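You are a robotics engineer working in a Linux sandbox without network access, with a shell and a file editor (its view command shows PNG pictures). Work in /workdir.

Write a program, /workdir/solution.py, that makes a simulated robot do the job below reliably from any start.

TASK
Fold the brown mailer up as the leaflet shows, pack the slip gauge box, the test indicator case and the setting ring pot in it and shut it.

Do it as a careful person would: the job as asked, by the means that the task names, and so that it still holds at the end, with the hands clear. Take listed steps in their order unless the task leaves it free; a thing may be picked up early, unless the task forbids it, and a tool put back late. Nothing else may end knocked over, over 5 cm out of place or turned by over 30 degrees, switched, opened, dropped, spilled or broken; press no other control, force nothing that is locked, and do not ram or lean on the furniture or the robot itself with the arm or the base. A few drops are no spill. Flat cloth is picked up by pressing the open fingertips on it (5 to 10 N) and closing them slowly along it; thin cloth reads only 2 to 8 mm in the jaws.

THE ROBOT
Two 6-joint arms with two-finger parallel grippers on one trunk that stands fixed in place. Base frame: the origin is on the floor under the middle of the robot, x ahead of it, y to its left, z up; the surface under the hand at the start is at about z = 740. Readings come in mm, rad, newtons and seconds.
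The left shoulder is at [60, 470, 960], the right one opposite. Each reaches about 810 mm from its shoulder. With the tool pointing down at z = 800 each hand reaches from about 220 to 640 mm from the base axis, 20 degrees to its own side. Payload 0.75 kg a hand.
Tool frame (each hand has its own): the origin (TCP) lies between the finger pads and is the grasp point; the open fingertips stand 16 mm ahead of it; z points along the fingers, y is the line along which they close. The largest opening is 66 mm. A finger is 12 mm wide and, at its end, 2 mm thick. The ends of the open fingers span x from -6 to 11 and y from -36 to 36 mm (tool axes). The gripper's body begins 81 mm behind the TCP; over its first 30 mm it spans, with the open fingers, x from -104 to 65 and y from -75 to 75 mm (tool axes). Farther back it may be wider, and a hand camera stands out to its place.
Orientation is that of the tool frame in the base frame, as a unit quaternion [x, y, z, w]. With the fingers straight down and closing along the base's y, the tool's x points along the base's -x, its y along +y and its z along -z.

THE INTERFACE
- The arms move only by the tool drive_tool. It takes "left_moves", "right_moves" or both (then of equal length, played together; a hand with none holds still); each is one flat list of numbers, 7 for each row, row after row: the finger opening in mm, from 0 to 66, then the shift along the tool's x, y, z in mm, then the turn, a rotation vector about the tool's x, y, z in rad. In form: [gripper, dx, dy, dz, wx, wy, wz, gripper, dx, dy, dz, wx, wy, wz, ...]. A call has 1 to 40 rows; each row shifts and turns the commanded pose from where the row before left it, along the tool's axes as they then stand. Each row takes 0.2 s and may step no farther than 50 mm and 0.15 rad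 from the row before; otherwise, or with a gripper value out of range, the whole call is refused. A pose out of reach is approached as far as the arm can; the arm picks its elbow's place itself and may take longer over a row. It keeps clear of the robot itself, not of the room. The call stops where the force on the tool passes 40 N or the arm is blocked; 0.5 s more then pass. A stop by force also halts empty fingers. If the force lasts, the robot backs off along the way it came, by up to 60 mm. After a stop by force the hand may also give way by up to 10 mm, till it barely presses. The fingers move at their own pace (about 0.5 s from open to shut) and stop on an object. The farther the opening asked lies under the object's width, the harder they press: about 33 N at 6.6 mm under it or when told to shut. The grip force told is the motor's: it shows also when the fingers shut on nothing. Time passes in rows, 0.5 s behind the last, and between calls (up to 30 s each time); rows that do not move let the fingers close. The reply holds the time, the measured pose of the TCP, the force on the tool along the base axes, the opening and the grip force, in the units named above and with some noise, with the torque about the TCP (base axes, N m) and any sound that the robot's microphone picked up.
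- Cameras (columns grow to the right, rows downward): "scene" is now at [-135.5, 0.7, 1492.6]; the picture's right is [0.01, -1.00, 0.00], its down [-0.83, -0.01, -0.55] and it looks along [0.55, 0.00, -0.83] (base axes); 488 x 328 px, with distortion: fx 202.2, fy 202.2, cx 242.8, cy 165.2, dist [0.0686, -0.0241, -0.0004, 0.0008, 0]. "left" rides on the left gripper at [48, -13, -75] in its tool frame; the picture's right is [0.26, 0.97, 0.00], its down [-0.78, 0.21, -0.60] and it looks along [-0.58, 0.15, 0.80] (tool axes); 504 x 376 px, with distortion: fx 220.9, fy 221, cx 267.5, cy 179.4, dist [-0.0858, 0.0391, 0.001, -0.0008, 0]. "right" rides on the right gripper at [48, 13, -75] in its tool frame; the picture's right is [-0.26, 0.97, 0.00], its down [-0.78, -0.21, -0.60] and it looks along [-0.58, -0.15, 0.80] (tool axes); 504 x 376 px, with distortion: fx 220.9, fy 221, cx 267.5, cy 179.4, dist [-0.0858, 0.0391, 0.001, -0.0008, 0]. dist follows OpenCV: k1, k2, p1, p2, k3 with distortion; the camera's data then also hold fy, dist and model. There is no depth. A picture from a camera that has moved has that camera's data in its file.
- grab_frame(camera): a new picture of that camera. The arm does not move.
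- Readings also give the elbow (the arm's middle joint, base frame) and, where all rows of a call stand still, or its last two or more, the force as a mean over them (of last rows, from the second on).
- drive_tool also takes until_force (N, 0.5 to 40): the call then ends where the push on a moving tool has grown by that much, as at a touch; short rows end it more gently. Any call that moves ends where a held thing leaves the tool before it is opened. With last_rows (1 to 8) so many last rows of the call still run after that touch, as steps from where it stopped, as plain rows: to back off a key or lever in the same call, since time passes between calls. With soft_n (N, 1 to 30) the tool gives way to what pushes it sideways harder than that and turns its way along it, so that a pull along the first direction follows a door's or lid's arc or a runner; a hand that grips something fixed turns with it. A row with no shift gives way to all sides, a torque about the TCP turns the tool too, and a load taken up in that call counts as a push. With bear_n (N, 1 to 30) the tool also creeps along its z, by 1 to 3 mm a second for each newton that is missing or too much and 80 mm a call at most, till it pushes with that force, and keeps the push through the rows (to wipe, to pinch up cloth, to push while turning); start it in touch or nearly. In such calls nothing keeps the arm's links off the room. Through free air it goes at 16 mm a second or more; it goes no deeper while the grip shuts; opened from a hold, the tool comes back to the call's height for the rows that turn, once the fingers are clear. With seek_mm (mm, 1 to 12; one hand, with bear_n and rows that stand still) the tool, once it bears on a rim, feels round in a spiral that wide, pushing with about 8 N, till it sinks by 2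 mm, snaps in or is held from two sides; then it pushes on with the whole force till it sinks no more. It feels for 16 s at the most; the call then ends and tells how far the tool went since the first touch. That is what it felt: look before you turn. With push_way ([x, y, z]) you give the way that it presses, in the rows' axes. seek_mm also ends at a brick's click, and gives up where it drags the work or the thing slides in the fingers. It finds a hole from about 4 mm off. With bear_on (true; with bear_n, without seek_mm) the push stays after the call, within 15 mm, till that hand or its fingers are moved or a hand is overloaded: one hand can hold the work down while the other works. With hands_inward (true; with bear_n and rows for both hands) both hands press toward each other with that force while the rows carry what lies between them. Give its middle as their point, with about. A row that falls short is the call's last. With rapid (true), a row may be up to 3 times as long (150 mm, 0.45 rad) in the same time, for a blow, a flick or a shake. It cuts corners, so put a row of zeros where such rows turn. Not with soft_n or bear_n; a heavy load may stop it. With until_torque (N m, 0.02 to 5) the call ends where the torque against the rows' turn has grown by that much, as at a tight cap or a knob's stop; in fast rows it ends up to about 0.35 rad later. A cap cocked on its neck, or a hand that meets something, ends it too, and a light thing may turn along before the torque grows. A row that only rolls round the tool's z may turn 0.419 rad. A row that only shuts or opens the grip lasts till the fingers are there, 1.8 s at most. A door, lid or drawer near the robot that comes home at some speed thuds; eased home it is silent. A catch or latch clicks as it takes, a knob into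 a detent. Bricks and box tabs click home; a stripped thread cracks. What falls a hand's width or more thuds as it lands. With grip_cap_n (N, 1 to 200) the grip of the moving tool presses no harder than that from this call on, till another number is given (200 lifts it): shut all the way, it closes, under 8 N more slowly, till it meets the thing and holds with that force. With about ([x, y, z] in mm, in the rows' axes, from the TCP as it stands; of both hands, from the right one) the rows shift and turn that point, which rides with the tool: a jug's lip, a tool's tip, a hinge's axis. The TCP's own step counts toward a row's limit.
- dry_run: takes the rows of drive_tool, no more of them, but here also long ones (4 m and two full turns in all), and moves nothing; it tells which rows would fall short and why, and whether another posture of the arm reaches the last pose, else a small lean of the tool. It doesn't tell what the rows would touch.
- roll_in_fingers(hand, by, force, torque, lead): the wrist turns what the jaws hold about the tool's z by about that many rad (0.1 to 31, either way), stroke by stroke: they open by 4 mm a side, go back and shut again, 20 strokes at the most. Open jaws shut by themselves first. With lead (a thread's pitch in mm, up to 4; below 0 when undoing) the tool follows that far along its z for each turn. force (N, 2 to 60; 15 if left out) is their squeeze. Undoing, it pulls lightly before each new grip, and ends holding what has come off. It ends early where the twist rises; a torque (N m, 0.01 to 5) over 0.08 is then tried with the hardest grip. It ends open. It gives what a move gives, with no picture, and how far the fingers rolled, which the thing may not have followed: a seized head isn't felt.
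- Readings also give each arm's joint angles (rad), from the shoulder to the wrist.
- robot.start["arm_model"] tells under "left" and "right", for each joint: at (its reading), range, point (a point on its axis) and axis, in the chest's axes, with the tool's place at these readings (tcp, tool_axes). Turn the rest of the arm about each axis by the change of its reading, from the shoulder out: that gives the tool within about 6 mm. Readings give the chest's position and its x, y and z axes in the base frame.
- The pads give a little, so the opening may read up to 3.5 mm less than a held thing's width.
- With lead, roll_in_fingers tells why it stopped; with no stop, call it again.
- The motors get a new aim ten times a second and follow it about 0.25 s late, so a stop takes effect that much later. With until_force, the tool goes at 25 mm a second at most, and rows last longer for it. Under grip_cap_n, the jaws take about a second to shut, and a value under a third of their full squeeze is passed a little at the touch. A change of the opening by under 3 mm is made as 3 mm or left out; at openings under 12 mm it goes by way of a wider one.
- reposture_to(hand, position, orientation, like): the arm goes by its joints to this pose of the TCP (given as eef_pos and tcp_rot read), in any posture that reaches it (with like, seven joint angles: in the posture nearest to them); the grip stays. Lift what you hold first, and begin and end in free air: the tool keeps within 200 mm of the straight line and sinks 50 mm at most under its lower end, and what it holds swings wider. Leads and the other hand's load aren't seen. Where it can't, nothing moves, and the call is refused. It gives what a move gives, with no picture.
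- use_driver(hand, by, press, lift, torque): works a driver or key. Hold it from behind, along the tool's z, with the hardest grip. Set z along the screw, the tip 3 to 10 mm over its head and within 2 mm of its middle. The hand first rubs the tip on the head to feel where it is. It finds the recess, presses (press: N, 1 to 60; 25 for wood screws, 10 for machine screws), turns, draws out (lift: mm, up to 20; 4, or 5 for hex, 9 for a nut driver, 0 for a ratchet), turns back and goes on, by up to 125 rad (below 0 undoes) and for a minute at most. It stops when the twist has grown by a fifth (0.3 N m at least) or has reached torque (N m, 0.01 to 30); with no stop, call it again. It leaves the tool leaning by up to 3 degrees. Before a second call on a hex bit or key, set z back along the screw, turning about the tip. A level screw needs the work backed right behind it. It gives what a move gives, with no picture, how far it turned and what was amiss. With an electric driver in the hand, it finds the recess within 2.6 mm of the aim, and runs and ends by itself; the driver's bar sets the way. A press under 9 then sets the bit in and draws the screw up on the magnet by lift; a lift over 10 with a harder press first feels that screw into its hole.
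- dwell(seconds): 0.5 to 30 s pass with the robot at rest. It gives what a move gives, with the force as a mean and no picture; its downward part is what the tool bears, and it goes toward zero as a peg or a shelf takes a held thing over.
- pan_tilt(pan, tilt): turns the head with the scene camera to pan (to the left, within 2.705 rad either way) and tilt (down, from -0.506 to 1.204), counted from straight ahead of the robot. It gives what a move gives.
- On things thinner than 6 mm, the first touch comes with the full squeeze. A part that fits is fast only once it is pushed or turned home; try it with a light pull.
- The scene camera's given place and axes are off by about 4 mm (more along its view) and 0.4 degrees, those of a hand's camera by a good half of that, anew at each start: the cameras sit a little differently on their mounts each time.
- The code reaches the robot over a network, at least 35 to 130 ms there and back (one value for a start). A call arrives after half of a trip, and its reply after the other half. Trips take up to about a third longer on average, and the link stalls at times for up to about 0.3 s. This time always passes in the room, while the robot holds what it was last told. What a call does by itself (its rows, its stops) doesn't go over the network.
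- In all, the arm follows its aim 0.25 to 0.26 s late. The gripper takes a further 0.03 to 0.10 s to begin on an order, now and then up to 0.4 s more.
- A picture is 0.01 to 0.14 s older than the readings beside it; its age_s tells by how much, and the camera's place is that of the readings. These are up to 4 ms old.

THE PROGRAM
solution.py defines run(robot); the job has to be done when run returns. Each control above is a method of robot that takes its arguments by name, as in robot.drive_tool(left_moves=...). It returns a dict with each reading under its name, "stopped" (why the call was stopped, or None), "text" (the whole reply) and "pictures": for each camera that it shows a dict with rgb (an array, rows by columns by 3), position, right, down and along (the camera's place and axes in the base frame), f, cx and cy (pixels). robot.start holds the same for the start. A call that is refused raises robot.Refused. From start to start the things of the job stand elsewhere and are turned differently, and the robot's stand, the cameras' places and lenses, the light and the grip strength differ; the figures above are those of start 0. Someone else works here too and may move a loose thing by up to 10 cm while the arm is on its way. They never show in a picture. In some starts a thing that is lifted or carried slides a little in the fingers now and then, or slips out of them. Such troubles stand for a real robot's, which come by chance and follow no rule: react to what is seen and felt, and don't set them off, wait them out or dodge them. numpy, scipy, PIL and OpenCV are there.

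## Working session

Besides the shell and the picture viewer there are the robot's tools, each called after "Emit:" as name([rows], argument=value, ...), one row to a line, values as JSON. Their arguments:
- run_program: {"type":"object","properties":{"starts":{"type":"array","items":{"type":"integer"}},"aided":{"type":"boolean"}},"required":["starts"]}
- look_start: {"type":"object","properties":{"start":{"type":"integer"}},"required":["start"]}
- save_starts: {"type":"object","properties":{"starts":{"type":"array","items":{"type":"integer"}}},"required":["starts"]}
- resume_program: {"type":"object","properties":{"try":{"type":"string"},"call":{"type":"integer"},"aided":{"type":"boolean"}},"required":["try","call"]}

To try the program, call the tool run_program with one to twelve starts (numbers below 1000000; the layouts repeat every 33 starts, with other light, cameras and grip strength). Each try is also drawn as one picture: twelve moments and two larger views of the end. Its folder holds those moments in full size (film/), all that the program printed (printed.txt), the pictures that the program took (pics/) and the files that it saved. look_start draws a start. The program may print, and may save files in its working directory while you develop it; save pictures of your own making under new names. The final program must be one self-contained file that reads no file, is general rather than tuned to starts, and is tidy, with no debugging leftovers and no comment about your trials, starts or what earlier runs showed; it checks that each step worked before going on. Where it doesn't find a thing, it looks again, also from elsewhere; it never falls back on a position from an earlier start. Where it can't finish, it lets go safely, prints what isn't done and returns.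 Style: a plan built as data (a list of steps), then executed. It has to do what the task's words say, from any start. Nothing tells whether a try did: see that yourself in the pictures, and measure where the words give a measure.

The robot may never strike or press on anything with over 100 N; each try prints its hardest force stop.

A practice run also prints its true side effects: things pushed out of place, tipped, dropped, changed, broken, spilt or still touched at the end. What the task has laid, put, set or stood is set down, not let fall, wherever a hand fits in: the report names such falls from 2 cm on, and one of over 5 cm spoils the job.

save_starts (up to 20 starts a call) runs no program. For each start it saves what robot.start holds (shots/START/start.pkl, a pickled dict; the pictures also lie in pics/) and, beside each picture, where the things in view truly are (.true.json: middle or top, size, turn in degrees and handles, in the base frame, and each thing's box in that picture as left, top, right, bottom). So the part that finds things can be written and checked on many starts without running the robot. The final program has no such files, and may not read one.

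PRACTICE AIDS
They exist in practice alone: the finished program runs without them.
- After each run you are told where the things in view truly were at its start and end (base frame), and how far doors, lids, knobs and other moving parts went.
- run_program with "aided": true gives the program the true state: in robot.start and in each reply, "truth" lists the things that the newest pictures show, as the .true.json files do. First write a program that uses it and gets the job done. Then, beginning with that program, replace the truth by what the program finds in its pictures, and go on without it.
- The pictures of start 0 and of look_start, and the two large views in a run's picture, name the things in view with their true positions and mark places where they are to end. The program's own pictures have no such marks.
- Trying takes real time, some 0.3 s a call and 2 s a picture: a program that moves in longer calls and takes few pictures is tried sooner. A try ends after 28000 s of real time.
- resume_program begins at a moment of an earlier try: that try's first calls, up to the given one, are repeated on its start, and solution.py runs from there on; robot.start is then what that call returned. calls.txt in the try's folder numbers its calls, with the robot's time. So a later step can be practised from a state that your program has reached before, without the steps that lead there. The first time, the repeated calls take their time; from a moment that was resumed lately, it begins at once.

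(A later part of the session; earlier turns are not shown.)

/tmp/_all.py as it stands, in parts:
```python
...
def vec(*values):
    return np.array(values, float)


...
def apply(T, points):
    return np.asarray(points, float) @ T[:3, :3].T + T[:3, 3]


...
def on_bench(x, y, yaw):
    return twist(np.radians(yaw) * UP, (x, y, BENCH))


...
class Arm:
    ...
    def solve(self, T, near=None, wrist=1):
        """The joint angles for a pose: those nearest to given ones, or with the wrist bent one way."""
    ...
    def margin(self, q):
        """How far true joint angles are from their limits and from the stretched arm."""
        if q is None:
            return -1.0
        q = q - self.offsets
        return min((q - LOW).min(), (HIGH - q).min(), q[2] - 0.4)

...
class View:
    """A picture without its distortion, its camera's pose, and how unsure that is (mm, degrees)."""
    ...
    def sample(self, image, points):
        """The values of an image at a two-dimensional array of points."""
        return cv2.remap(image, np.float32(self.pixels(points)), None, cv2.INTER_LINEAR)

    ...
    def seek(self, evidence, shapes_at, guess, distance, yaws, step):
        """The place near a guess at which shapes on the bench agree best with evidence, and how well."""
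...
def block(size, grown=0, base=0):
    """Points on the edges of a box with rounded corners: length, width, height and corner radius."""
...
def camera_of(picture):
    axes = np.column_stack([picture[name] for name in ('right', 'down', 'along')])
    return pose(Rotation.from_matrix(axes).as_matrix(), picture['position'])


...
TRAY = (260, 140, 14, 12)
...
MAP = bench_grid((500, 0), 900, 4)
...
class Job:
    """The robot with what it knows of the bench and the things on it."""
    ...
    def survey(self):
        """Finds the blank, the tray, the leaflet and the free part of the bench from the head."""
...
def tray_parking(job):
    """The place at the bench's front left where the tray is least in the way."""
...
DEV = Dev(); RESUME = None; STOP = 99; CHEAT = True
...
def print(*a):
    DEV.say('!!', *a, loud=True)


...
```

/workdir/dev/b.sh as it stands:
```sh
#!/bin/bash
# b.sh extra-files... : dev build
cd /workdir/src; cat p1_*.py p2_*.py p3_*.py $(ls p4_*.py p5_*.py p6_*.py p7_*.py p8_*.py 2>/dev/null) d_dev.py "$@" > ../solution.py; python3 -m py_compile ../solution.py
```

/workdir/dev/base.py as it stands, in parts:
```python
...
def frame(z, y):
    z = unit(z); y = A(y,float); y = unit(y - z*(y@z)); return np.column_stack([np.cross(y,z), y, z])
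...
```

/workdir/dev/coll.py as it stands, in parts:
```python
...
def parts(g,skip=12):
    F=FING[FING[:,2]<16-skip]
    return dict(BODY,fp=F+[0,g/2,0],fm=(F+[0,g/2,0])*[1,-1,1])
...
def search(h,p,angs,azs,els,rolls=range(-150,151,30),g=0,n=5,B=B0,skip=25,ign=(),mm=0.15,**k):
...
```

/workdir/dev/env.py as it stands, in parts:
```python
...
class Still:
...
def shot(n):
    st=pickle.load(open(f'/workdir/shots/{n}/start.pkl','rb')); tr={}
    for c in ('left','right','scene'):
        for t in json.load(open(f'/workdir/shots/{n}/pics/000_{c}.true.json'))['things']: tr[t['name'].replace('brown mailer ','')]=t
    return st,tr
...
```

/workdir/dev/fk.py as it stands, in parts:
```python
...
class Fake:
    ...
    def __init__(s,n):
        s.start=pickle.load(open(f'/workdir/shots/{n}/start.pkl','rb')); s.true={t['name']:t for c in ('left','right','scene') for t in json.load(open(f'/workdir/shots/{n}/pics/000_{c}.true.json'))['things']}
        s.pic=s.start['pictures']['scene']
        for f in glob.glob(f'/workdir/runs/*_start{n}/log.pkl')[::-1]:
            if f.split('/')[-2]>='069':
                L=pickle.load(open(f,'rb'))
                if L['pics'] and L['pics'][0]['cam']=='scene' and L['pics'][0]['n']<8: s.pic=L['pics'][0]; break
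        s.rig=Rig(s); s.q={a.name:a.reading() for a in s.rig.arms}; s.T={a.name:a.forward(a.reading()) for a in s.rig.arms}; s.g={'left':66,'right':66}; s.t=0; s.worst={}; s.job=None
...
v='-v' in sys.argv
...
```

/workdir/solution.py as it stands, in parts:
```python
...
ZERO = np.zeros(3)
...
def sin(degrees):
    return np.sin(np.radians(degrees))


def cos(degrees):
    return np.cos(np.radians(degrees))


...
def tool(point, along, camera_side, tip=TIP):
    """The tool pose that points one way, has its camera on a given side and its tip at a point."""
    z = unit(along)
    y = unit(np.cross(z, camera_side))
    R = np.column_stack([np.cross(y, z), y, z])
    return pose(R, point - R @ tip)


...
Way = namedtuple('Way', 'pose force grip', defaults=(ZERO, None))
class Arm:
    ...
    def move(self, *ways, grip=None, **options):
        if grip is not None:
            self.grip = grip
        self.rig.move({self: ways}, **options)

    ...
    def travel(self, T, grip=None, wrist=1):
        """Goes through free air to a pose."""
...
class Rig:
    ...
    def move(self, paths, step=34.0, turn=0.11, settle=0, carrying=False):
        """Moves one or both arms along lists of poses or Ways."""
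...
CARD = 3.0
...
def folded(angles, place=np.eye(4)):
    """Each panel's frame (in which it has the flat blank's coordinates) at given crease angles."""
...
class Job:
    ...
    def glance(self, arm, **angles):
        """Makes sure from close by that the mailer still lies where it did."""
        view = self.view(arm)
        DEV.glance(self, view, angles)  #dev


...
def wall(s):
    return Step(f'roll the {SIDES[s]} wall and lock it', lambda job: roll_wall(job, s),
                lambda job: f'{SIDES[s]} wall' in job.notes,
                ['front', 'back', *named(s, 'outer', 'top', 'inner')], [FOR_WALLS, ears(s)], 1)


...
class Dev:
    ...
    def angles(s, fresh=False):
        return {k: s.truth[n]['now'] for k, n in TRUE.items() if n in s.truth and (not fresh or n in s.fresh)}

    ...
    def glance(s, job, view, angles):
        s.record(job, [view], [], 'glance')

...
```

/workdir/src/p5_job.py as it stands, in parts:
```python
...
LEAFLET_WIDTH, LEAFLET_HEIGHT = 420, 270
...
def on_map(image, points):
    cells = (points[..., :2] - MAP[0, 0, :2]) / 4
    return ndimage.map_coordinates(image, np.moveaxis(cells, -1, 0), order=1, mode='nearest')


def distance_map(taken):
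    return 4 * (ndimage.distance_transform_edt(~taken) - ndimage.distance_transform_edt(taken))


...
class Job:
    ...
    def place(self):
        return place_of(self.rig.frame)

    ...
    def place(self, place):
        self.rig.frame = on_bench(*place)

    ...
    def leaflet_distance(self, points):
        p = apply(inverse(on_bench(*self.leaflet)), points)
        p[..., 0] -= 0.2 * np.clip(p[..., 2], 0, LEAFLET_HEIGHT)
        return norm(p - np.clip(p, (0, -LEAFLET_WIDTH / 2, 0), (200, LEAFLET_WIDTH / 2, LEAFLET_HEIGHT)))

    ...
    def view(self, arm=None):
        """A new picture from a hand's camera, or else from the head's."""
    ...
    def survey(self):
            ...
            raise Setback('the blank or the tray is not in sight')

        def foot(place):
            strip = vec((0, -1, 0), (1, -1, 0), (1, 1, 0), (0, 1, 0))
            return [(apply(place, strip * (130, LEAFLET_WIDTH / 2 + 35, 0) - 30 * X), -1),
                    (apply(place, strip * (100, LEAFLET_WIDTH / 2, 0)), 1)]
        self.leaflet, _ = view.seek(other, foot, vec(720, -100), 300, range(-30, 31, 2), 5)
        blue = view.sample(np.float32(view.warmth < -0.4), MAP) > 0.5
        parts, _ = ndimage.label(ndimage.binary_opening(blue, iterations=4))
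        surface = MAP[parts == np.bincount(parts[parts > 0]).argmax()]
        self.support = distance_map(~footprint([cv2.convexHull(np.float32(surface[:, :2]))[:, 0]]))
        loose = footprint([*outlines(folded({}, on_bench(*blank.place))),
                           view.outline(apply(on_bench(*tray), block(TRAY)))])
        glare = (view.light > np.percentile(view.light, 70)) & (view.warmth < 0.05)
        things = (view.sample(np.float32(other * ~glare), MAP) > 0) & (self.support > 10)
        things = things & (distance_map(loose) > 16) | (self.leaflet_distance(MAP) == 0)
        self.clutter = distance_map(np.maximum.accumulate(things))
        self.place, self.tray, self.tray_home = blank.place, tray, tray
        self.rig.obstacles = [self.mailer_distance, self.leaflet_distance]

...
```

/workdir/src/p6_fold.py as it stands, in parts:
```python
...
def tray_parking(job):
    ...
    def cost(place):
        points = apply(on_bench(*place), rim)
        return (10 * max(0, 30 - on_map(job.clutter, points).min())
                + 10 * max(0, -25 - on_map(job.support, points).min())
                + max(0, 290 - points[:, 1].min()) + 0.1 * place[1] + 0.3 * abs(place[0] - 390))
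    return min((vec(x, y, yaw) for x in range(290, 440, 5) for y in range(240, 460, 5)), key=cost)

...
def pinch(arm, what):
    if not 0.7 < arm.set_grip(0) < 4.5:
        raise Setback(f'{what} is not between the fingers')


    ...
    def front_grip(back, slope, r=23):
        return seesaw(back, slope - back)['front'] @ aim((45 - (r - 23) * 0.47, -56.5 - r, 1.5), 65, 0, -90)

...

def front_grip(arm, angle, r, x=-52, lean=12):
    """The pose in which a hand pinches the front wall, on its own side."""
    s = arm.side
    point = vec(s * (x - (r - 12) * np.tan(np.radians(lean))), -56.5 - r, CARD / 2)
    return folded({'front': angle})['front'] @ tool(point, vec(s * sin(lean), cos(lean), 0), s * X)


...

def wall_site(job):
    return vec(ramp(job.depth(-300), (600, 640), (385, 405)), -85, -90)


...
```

View /tmp/m.png

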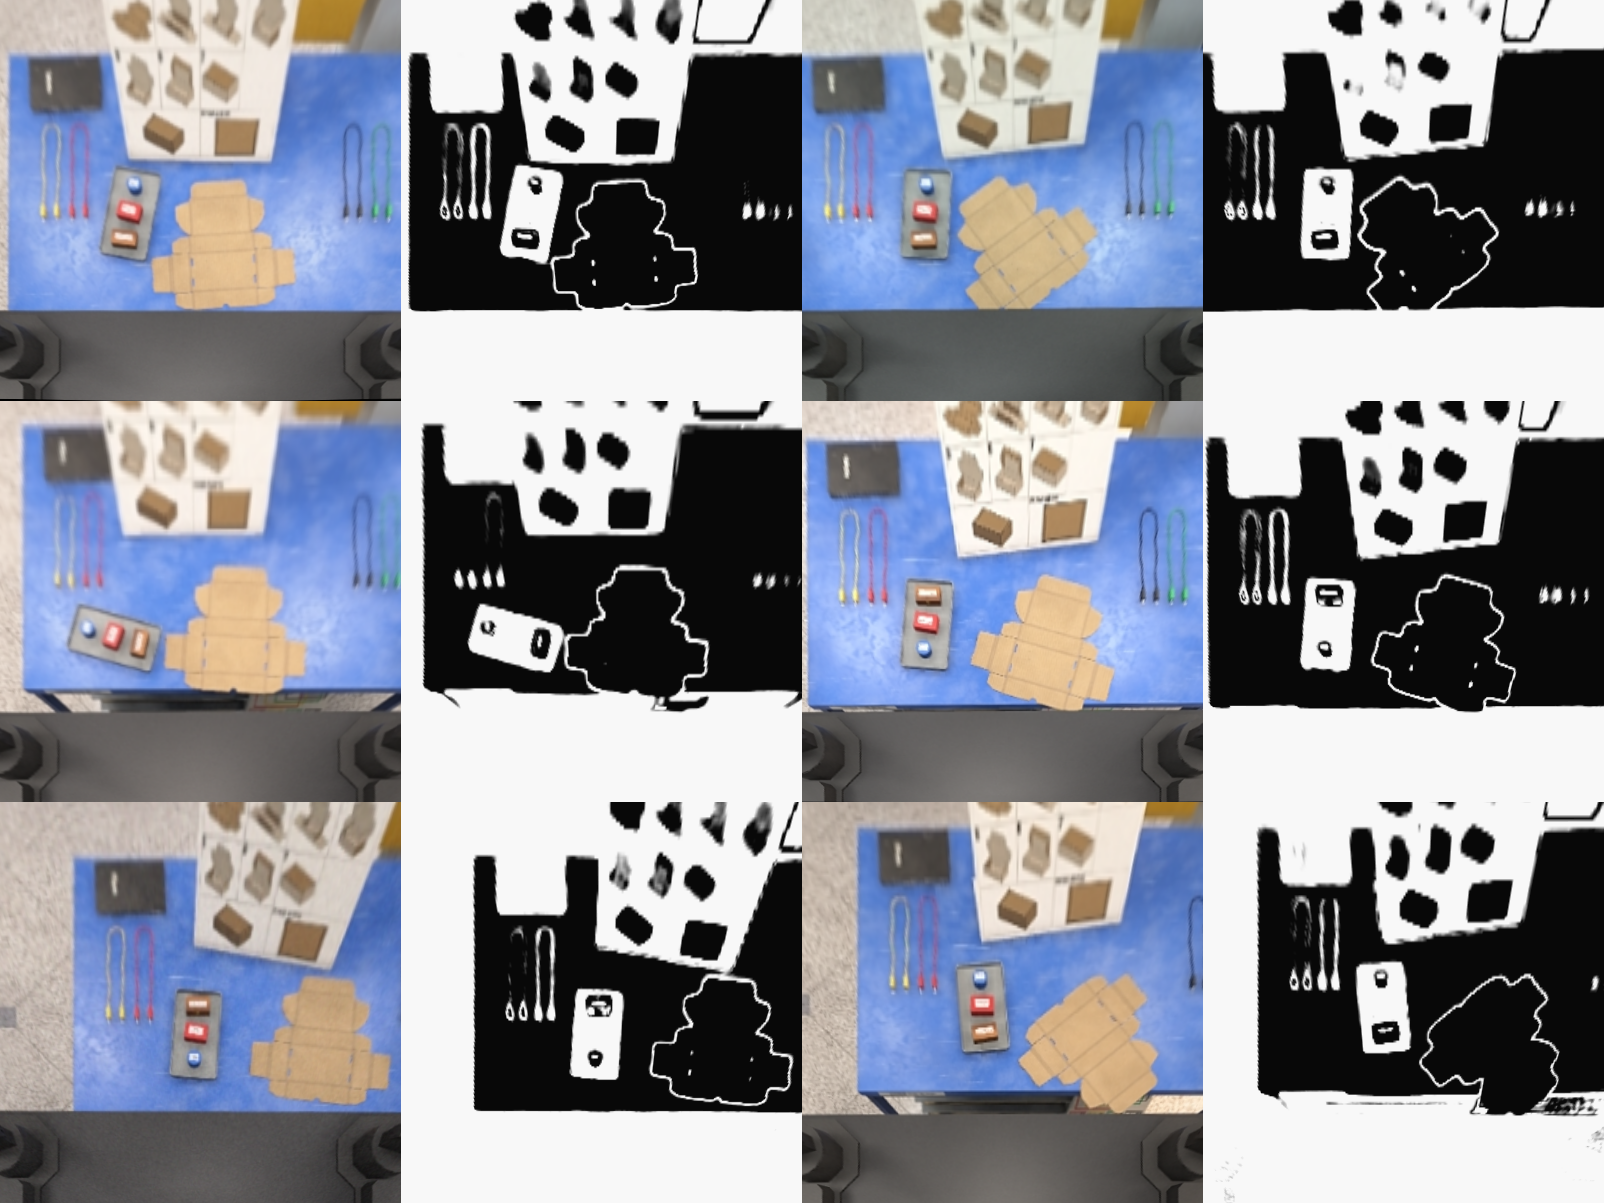

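```bash
cd /workdir; python3 - <<'E'
import re
p='src/p5_job.py'; s=open(p).read()
s=s.replace("""            return [(apply(place, strip * (130, LEAFLET_WIDTH / 2 + 35, 0) - 30 * X), -1),
                    (apply(place, strip * (100, LEAFLET_WIDTH / 2, 0)), 1)]
        self.leaflet, _ = view.seek(other, foot, vec(720, -100), 300, range(-30, 31, 2), 5)
""","""            return [(apply(place, strip * (60, LEAFLET_WIDTH / 2 + 25, 0) - 30 * X), -1),
                    (apply(place, strip * (30, LEAFLET_WIDTH / 2, 0)), 1)]
        bright = view.light > np.percentile(view.light, 70)
        self.leaflet, _ = view.seek(np.where(bright, other, -1), foot, vec(620, -100), 280, range(-30, 31, 2), 5)
""")
s=s.replace("""        glare = (view.light > np.percentile(view.light, 70)) & (view.warmth < 0.05)
""","""        glare = bright & (view.warmth < 0.05)
""")
open(p,'w').write(s)
p='src/p6_fold.py'; s=open(p).read()
s=s.replace("""        return (10 * max(0, 30 - on_map(job.clutter, points).min())
                + 10 * max(0, -25 - on_map(job.support, points).min())
                + max(0, 290 - points[:, 1].min()) + 0.1 * place[1] + 0.3 * abs(place[0] - 390))
""","""        lacks = (25 - on_map(job.clutter, points), -45 - on_map(job.support, points), 190 - points[:, 0])
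        return (4 * np.maximum(lacks, 0).max(1).sum() + max(0, 290 - points[:, 1].min())
                + 0.1 * place[1] + 0.3 * abs(place[0] - 390))
""")
open(p,'w').write(s)
E
dev/b.sh; time python3 dev/fk.py 14 26 28 9 3 31
```

```text
14 t 397 leaf [670.   0.   0.] tray [502.7 208.3 169.5] [435. 240. 180.] drags 1 {'back wall up:bench': -5, 'left ears in:lim': 3, 'ight wall an:arms': 2, 'eft wall and:arms': 1}
     91 !! fold the left ears in: the right hand cannot follow its path
26 t 413 leaf [700. -35.   6.] tray [502.7 227.  176. ] [335. 360. 180.] drags 2 {'back wall up:bench': -3, 'left ears in:lim': 3, 'ight wall an:arms': 2, 'eft wall and:arms': 1}
     99 !! fold the left ears in: the right hand cannot follow its path
28 t 402 leaf [750.  20.   0.] tray [432.7 255.   73.5] [390. 365.  90.] drags 1 {'back wall up:bench': -3, 'left ears in:lim': 3, 'ight wall an:arms': 2, 'eft wall and:arms': 1}
     91 !! fold the left ears in: the right hand cannot follow its path
9 t 400 leaf [705. -75.   6.] tray [474.7 222.3 176. ] [390. 360. 180.] drags 1 {'back wall up:bench': -3, 'left ears in:lim': 3, 'ight wall an:arms': 2, 'eft wall and:arms': 1}
     91 !! fold the left ears in: the right hand cannot follow its path
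3 t 413 leaf [ 685. -185.  -10.] tray [449.   12.3 176. ] [435. 240. 180.] drags 2 {'back wall up:bench': -5, 'left ears in:lim': 3, 'ight wall an:arms': 2, 'eft wall and:arms': 1}
     98 !! fold the left ears in: the right hand cannot follow its path
31 t 419 leaf [ 760. -150.    8.] tray [528.3  59.    5. ] [410. 450.   0.] drags 2 {'blank betwee:stand': -4, 'back wall up:bench': -3, 'left ears in:lim': 3, 'ight wall an:arms': 2, 'eft wall and:arms': 1}
     99 !! fold the left ears in: the right hand cannot follow its path
real	0m17.647s
user	0m17.750s
sys	0m0.196s
```

```bash
cd /workdir; cat > /tmp/a.py <<'E'
import sys; sys.argv=['x']
src=open('/workdir/dev/fk.py').read().split("v='-v'")[0]; exec(src)
ims=[]
for n in (14,26,28,9,3,31):
    DEV.__init__(); F=Fake(n); j=Job(F); j.survey(); p=F.pic; v=View(p,camera_of(p),(2,.2))
    pl=cv2.undistort(p['rgb'],v.lens,vec(*p['dist']))
    top=np.uint8(np.dstack([v.sample(np.float32(pl[...,i]),MAP) for i in range(3)]))
    top[(j.clutter<=0)]//=2; top[abs(j.support)<5]=(0,255,0)
    cv2.polylines(top,[np.int32((apply(on_bench(*tray_parking(j)),block(TRAY)[:16])[:,1::-1]-MAP[0,0,1::-1])/4)],True,(255,0,0))
    ims.append(top[100:380,60:400][::-1,::-1])
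ims=[cv2.resize(i,None,fx=1.5,fy=1.5) for i in ims]
cv2.imwrite('/tmp/m.png',np.vstack([np.hstack(ims[:3]),np.hstack(ims[3:])])[:,:,::-1])
E
python3 /tmp/a.py
```

```text
(no output)
```

View /tmp/m.png

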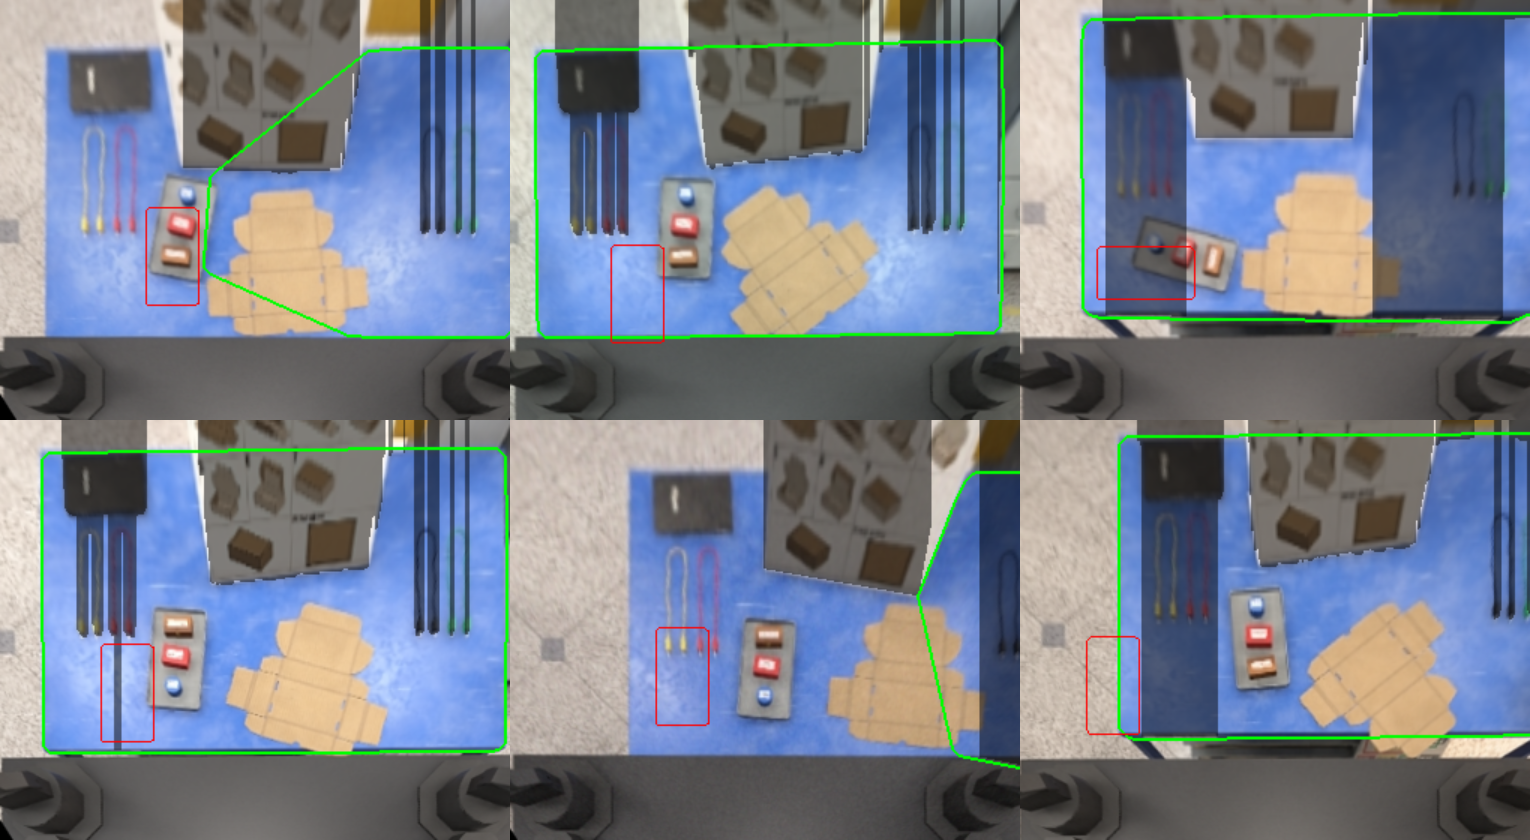

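```bash
cd /workdir; python3 - <<'E'
p='src/p5_job.py'; s=open(p).read()
s=s.replace("""        parts, _ = ndimage.label(ndimage.binary_opening(blue, iterations=4))
        surface = MAP[parts == np.bincount(parts[parts > 0]).argmax()]
""","""        surface = MAP[ndimage.binary_opening(blue, np.ones((3, 3)), iterations=8)]
""")
s=s.replace("(self.support > 10)","(self.support > 45)")
open(p,'w').write(s)
E
dev/b.sh; python3 /tmp/a.py
```

```text
(no output)
```

View /tmp/m.png

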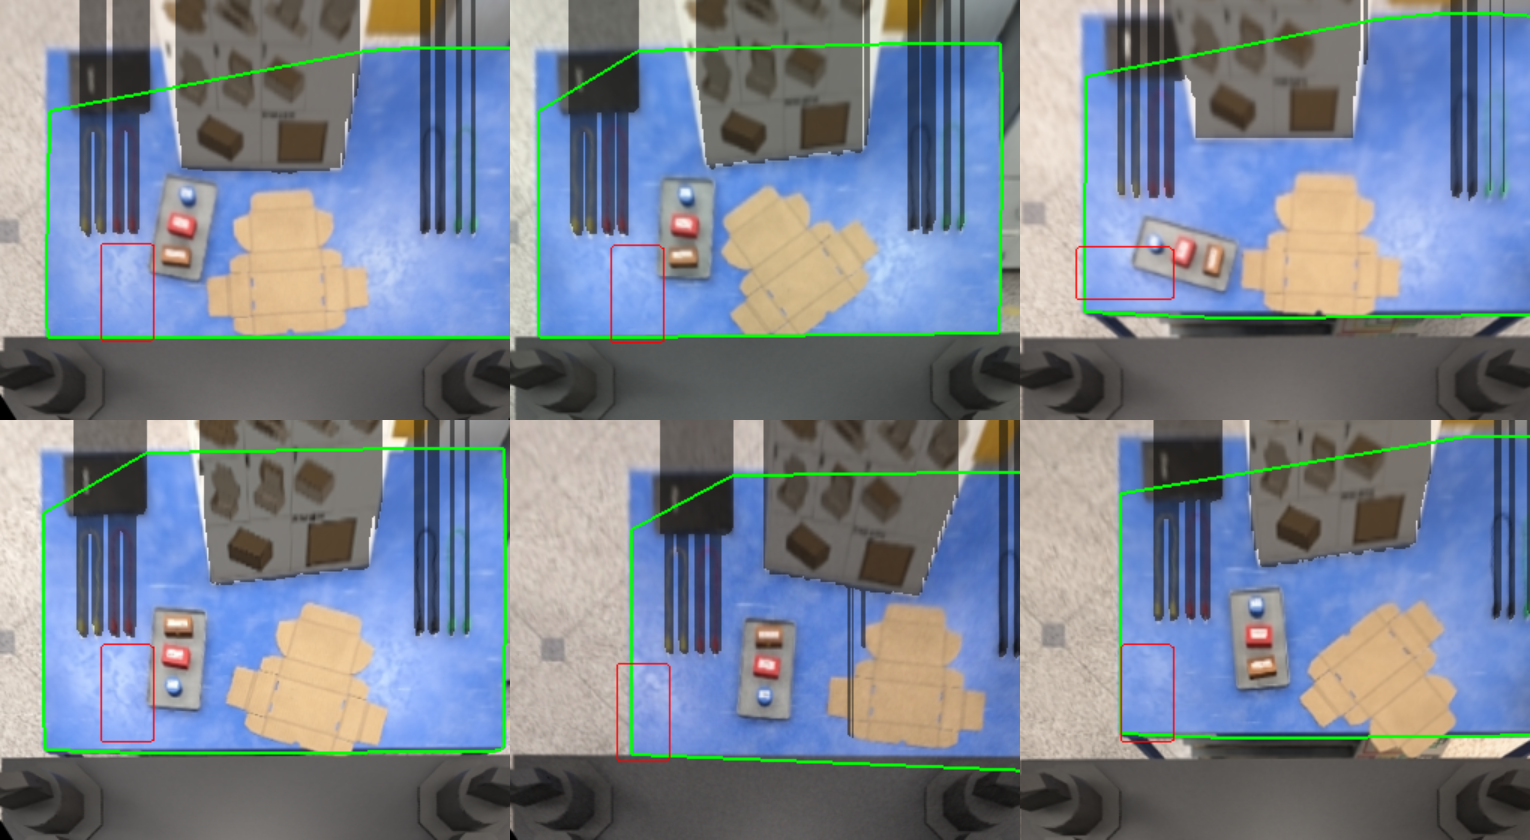

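```bash
cd /workdir; python3 - <<'E'
p='src/p5_job.py'; s=open(p).read()
s=s.replace("""        things = things & (distance_map(loose) > 16) | (self.leaflet_distance(MAP) == 0)
""","""        things = ndimage.binary_opening(things & (distance_map(loose) > 16), np.ones((3, 2)))
        things |= self.leaflet_distance(MAP) == 0
""")
open(p,'w').write(s)
p='src/p6_fold.py'; s=open(p).read()
s=s.replace("""        lacks = (25 - on_map(job.clutter, points), -45 - on_map(job.support, points), 190 - points[:, 0])
""","""        lacks = (25 - on_map(job.clutter, points), -45 - on_map(job.support, points),
                 30 - on_map(job.support, 0.25 * points[:, :2] + 0.75 * place[:2]) + 8, 190 - points[:, 0])
""").replace("30 - on_map(job.support, 0.25 * points[:, :2] + 0.75 * place[:2]) + 8","38 - on_map(job.support, 0.25 * points[:, :2] + 0.75 * place[:2])")
open(p,'w').write(s)
E
dev/b.sh; cat > /tmp/b.py <<'E'
exec(open('/workdir/dev/env.py').read())
st,tr=shot(14); j=Job(Still(st))
for place in ((405,-85,-90),(385,-85,-90),(405,-50,-90),(390,-15,-90)):
  j.place=place
  for arm in j.arms:
    for ang,r in ((48,68),(58,68),(70,68),(70,15),(89,15),(89,70)):
        q=arm.solve(j.rig.frame@front_grip(arm,ang,r)); print(place,arm.name,ang,r,np.round(q,2)*10,'%.2f'%arm.margin(q))
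E
python3 /tmp/b.py; grep -n "def Pf" -A6 dev/s5.py dev/e*.py | head -30
```

```text
(405, -85, -90) left 48 68 [ 13.4   6.9  16.4 -11.2   7.2 -26. ] 0.45
(405, -85, -90) left 58 68 [ 12.6   6.5  15.9  -7.8   6.6 -29.4] 0.11
(405, -85, -90) left 70 68 [11.6  6.5 14.8 -3.5  7.  29.3] 0.12
(405, -85, -90) left 70 15 [11.4  8.  13.9 -3.7  6.4 29.3] 0.12
(405, -85, -90) left 89 15 [10.1  8.8 11.6  1.2  9.1 25.1] 0.34
(405, -85, -90) left 89 70 [10.   7.6 12.1  1.2  9.9 25.2] 0.46
(405, -85, -90) right 48 68 [ 12.1   3.6  23.3 -17.    5.8 -20.2] 0.77
(405, -85, -90) right 58 68 [ 10.9   3.   22.7 -13.1   3.9 -24.7] 0.58
(405, -85, -90) right 70 68 [ 9.6  2.8 21.6 -4.5  3.6 28.8] 0.17
(405, -85, -90) right 70 15 [ 9.3  4.6 20.9 -6.   2.6 30.3] 0.02
(405, -85, -90) right 89 15 [ 7.9  5.2 18.8  2.5  5.9 21.6] 0.70
(405, -85, -90) right 89 70 [ 7.7  3.8 19.   2.1  7.1 21.8] 0.84
(385, -85, -90) left 48 68 [ 13.9   6.8  16.6 -11.1   7.4 -25.7] 0.48
(385, -85, -90) left 58 68 [ 13.    6.4  16.1  -8.    6.7 -28.8] 0.17
(385, -85, -90) left 70 68 [12.   6.3 15.2 -3.8  7.  29.9] 0.06
(385, -85, -90) left 70 15 [11.7  7.8 14.3 -4.   6.3 29.9] 0.06
(385, -85, -90) left 89 15 [10.4  8.5 12.3  1.2  8.7 25.5] 0.37
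(385, -85, -90) left 89 70 [10.3  7.2 12.8  1.1  9.6 25.5] 0.50
(385, -85, -90) right 48 68 [ 12.8   3.5  23.6 -16.5   6.1 -20. ] 0.75
(385, -85, -90) right 58 68 [ 11.5   2.8  23.  -13.2   4.1 -24.1] 0.64
(385, -85, -90) right 70 68 [10.1  2.6 22.  -5.1  3.6 29.9] 0.06
(385, -85, -90) right 70 15 [  9.8   4.4  21.3  -7.    2.5 -31.2] -0.07
(385, -85, -90) right 89 15 [ 8.2  4.9 19.4  2.5  5.5 21.9] 0.73
(385, -85, -90) right 89 70 [ 8.   3.4 19.6  2.1  6.8 22.2] 0.83
(405, -50, -90) left 48 68 [ 13.3   6.1  18.  -12.2   6.7 -24.9] 0.56
(405, -50, -90) left 58 68 [ 12.4   5.7  17.5  -8.6   5.9 -28.6] 0.19
(405, -50, -90) left 70 68 [11.3  5.6 16.4 -3.8  6.2 29.3] 0.12
(405, -50, -90) left 70 15 [11.   7.1 15.6 -4.   5.5 29.5] 0.10
(405, -50, -90) left 89 15 [ 9.7  7.9 13.5  1.4  8.2 24.6] 0.43
(405, -50, -90) left 89 70 [ 9.6  6.6 13.9  1.3  9.1 24.6] 0.56
(405, -50, -90) right 48 68 [ 12.5   4.2  22.1 -15.6   5.9 -21.4] 0.80
(405, -50, -90) right 58 68 [ 11.4   3.6  21.5 -11.7   4.3 -25.9] 0.46
(405, -50, -90) right 70 68 [10.1  3.5 20.4 -4.4  4.2 29.1] 0.14
(405, -50, -90) right 70 15 [ 9.9  5.2 19.7 -5.4  3.3 30. ] 0.05
(405, -50, -90) right 89 15 [ 8.4  5.8 17.7  2.1  6.3 22.5] 0.64
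(405, -50, -90) right 89 70 [ 8.3  4.4 17.9  1.9  7.5 22.7] 0.78
(390, -15, -90) left 48 68 [ 13.4   5.3  19.7 -13.1   6.6 -23.5] 0.69
(390, -15, -90) left 58 68 [ 12.5   4.8  19.2  -9.7   5.4 -27.3] 0.32
(390, -15, -90) left 70 68 [11.3  4.7 18.2 -4.2  5.4 29.9] 0.06
(390, -15, -90) left 70 15 [11.   6.2 17.5 -4.7  4.6 30.3] 0.02
(390, -15, -90) left 89 15 [ 9.6  6.8 15.6  1.6  7.2 24.2] 0.54
(390, -15, -90) left 89 70 [ 9.5  5.5 15.9  1.5  8.2 24.2] 0.63
(390, -15, -90) right 48 68 [ 13.2   4.8  20.9 -14.1   6.3 -22.5] 0.74
(390, -15, -90) right 58 68 [ 12.2   4.2  20.4 -10.6   5.  -26.5] 0.40
(390, -15, -90) right 70 68 [10.9  4.  19.4 -4.5  4.9 29.9] 0.06
(390, -15, -90) right 70 15 [10.6  5.6 18.7 -5.2  4.  30.5] -0.00
(390, -15, -90) right 89 15 [ 9.2  6.2 16.9  1.8  6.6 23.5] 0.60
(390, -15, -90) right 89 70 [ 9.1  4.8 17.1  1.6  7.8 23.7] 0.68
dev/s5.py:3:def Pf(s,a,r,x=-52,lean=12):
dev/s5.py-4-    F=frames(dict(fw=a))['fw']; return F@tool((s*(x-(r-12)*np.tan(D(lean))),-56.5-r,1.5),(s*np.sin(D(lean)),np.cos(D(lean)),0),(s,0,0))
dev/s5.py-5-def Pw(s,ow,ro,rho,lean,tilt,g,Mo=100,Mr=0,off=0):
dev/s5.py-6-    F=frames(dict(row=ow,rwt=ro/2,riw=ro/2)); p=app(F['riw'],(158.2+rho,0,-off)); h=app(F['rwt'],(154.7,0,1.5)); n=F['riw'][:3,2]
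dev/s5.py-7-    if Mr: f=np.linalg.solve([[-p[2],p[0]-98.3],[-(p[2]-h[2]),p[0]-h[0]]],[Mo,Mr]) if ro>=60 else n[[0,2]]*Mr/(rho+4)
dev/s5.py-8-    else: f=n[[0,2]]*Mo/(rho+60)
dev/s5.py-9-    return Wp(s,p[0],p[2],lean,tilt,g,f)
```

```bash
cd /workdir; python3 - <<'E'
p='src/p6_fold.py'; s=open(p).read()
a=s.index('def front_grip(arm, angle, r, x'); b=s.index('def wall_site')
s=s[:a]+'''def front_grip(arm, angle, r=15, grip=0, gap=0):
    """A hand over the front wall, on its own side, with its inner finger at a gap from the wall."""
    s, lean = arm.side, 12
    point = vec(s * (-52 - (r - 12) * np.tan(np.radians(lean))), -56.5 - r, CARD / 2 + gap - grip / 2)
    T = folded({'front': angle})['front'] @ tool(point, vec(s * sin(lean), cos(lean), 0), s * X)
    return Way(T, ZERO, grip)


def take_front(job, arm):
    """Pinches the front wall and stands it upright; gives the pose that holds it so."""
    angle = np.clip(job.angles['front'], 80, 89)
    spread = 28 + 53 * sin(max(0, angle - job.angles['front']))
    arm.travel(front_grip(arm, angle, 72, spread, 13).pose, spread)
    job.glance(arm)
    arm.move(front_grip(arm, angle, 18, spread, 13))
    arm.move(front_grip(arm, angle, 15, spread - 12, 2), front_grip(arm, angle, 15, 8, 3), step=5)
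    arm.move(front_grip(arm, angle))
    pinch(arm, 'the front wall')
    arm.move(front_grip(arm, 89))
    DEV.st('front', arm)  #dev
    job.angles['front'] = 89
    return arm.goal


def leave_front(job, arm):
    """Lets the front wall spring back as far as it will, and draws the hand off."""
    arm.move(arm.goal)
    if job.notes & {'left wall', 'right wall'}:
        arm.move(front_grip(arm, 89, 15, 20, 10), settle=2)
        arm.move(front_grip(arm, 89, 72, 20, 10))
    else:
        arm.move(front_grip(arm, 80), front_grip(arm, 80, 15, 10, 3), front_grip(arm, 80, 15, 40, 3), step=5)
        arm.move(front_grip(arm, 80, 72, 44, 5))
        job.angles['front'] = 55


'''+s[b:]
open(p,'w').write(s)
E
cat > dev/pl.py <<'E'
"""pl.py RUN [starts] [-v] [-f from_n] [-t to_n] [-g pattern]: print dev log"""
import sys,glob,pickle,re
a=sys.argv[1:]; opt=lambda k,d=None:(a[a.index(k)+1] if k in a else d)
run=a[0] if a and a[0][0]!='-' else sorted(glob.glob('/workdir/runs/*'))[-1].split('/')[-1][:3]
starts=a[1].split(',') if len(a)>1 and a[1][0].isdigit() and a[0][0]!='-' else None
for d in sorted(glob.glob(f'/workdir/runs/{int(run):03d}_*')):
    if starts and d.split('start')[-1].split('_')[0] not in starts: continue
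    try: L=pickle.load(open(d+'/log.pkl','rb'))
    except Exception as e: print(d,e); continue
    print('#####',d.split('/')[-1])
    for loud,l in L['lines']:
        n=int(l.split()[0])
        if int(opt('-f',0))<=n<=int(opt('-t',1e9)) and (re.search(opt('-g'),l) if '-g' in a else loud or '-v' in a): print(l)
E
cat > dev/rs.py <<'E'
"""rs.py RUNDIRGLOB N|title [STOP] [CHEAT]: build solution.py that resumes at the snap at call N"""
import sys,glob,pickle,zlib,base64,subprocess
d=sorted(glob.glob('/workdir/runs/'+sys.argv[1]))[-1]; L=pickle.load(open(d+'/log.pkl','rb')); k=sys.argv[2]
n,t,b=[s for s in L['snaps'] if (s[0]==int(k) if k.isdigit() else k in s[1])][-1 if k.isdigit() else 0]
open('/tmp/extra.py','w').write(f"\nRESUME={base64.b64encode(zlib.compress(b))!r}\n"+''.join(x+'\n' for x in sys.argv[3:]))
subprocess.run(['/workdir/dev/b.sh','/tmp/extra.py']); print(d.split('/')[-1],n,t)
E
dev/b.sh; time python3 dev/fk.py 14 26 28 9 3 31
```

```text
14 t 401 leaf [670.   0.   0.] tray [502.7 208.3 169.5] [340. 360. 180.] drags 1 {'back wall up:bench': -5, 'ight wall an:arms': 2, 'eft wall and:arms': 0}
26 t 416 leaf [700. -35.   6.] tray [502.7 227.  176. ] [335. 360. 180.] drags 2 {'back wall up:bench': -3, 'ight wall an:arms': 2, 'eft wall and:arms': 0}
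28 t 405 leaf [750.  20.   0.] tray [432.7 255.   73.5] [390. 420.  90.] drags 1 {'back wall up:bench': -3, 'ight wall an:arms': 2, 'eft wall and:arms': 0}
9 t 403 leaf [705. -75.   6.] tray [474.7 222.3 176. ] [390. 360. 180.] drags 1 {'back wall up:bench': -3, 'ight wall an:arms': 2, 'eft wall and:arms': 0}
3 t 418 leaf [ 685. -185.  -10.] tray [449.   12.3 176. ] [340. 320. 180.] drags 2 {'back wall up:bench': -5, 'ight wall an:arms': 2, 'eft wall and:arms': 0}
31 t 422 leaf [ 760. -150.    8.] tray [528.3  59.    5. ] [390. 360.   0.] drags 2 {'blank betwee:stand': -4, 'back wall up:bench': -3, 'ight wall an:arms': 2, 'eft wall and:arms': 0}
real	0m17.610s
user	0m17.693s
sys	0m0.172s
```

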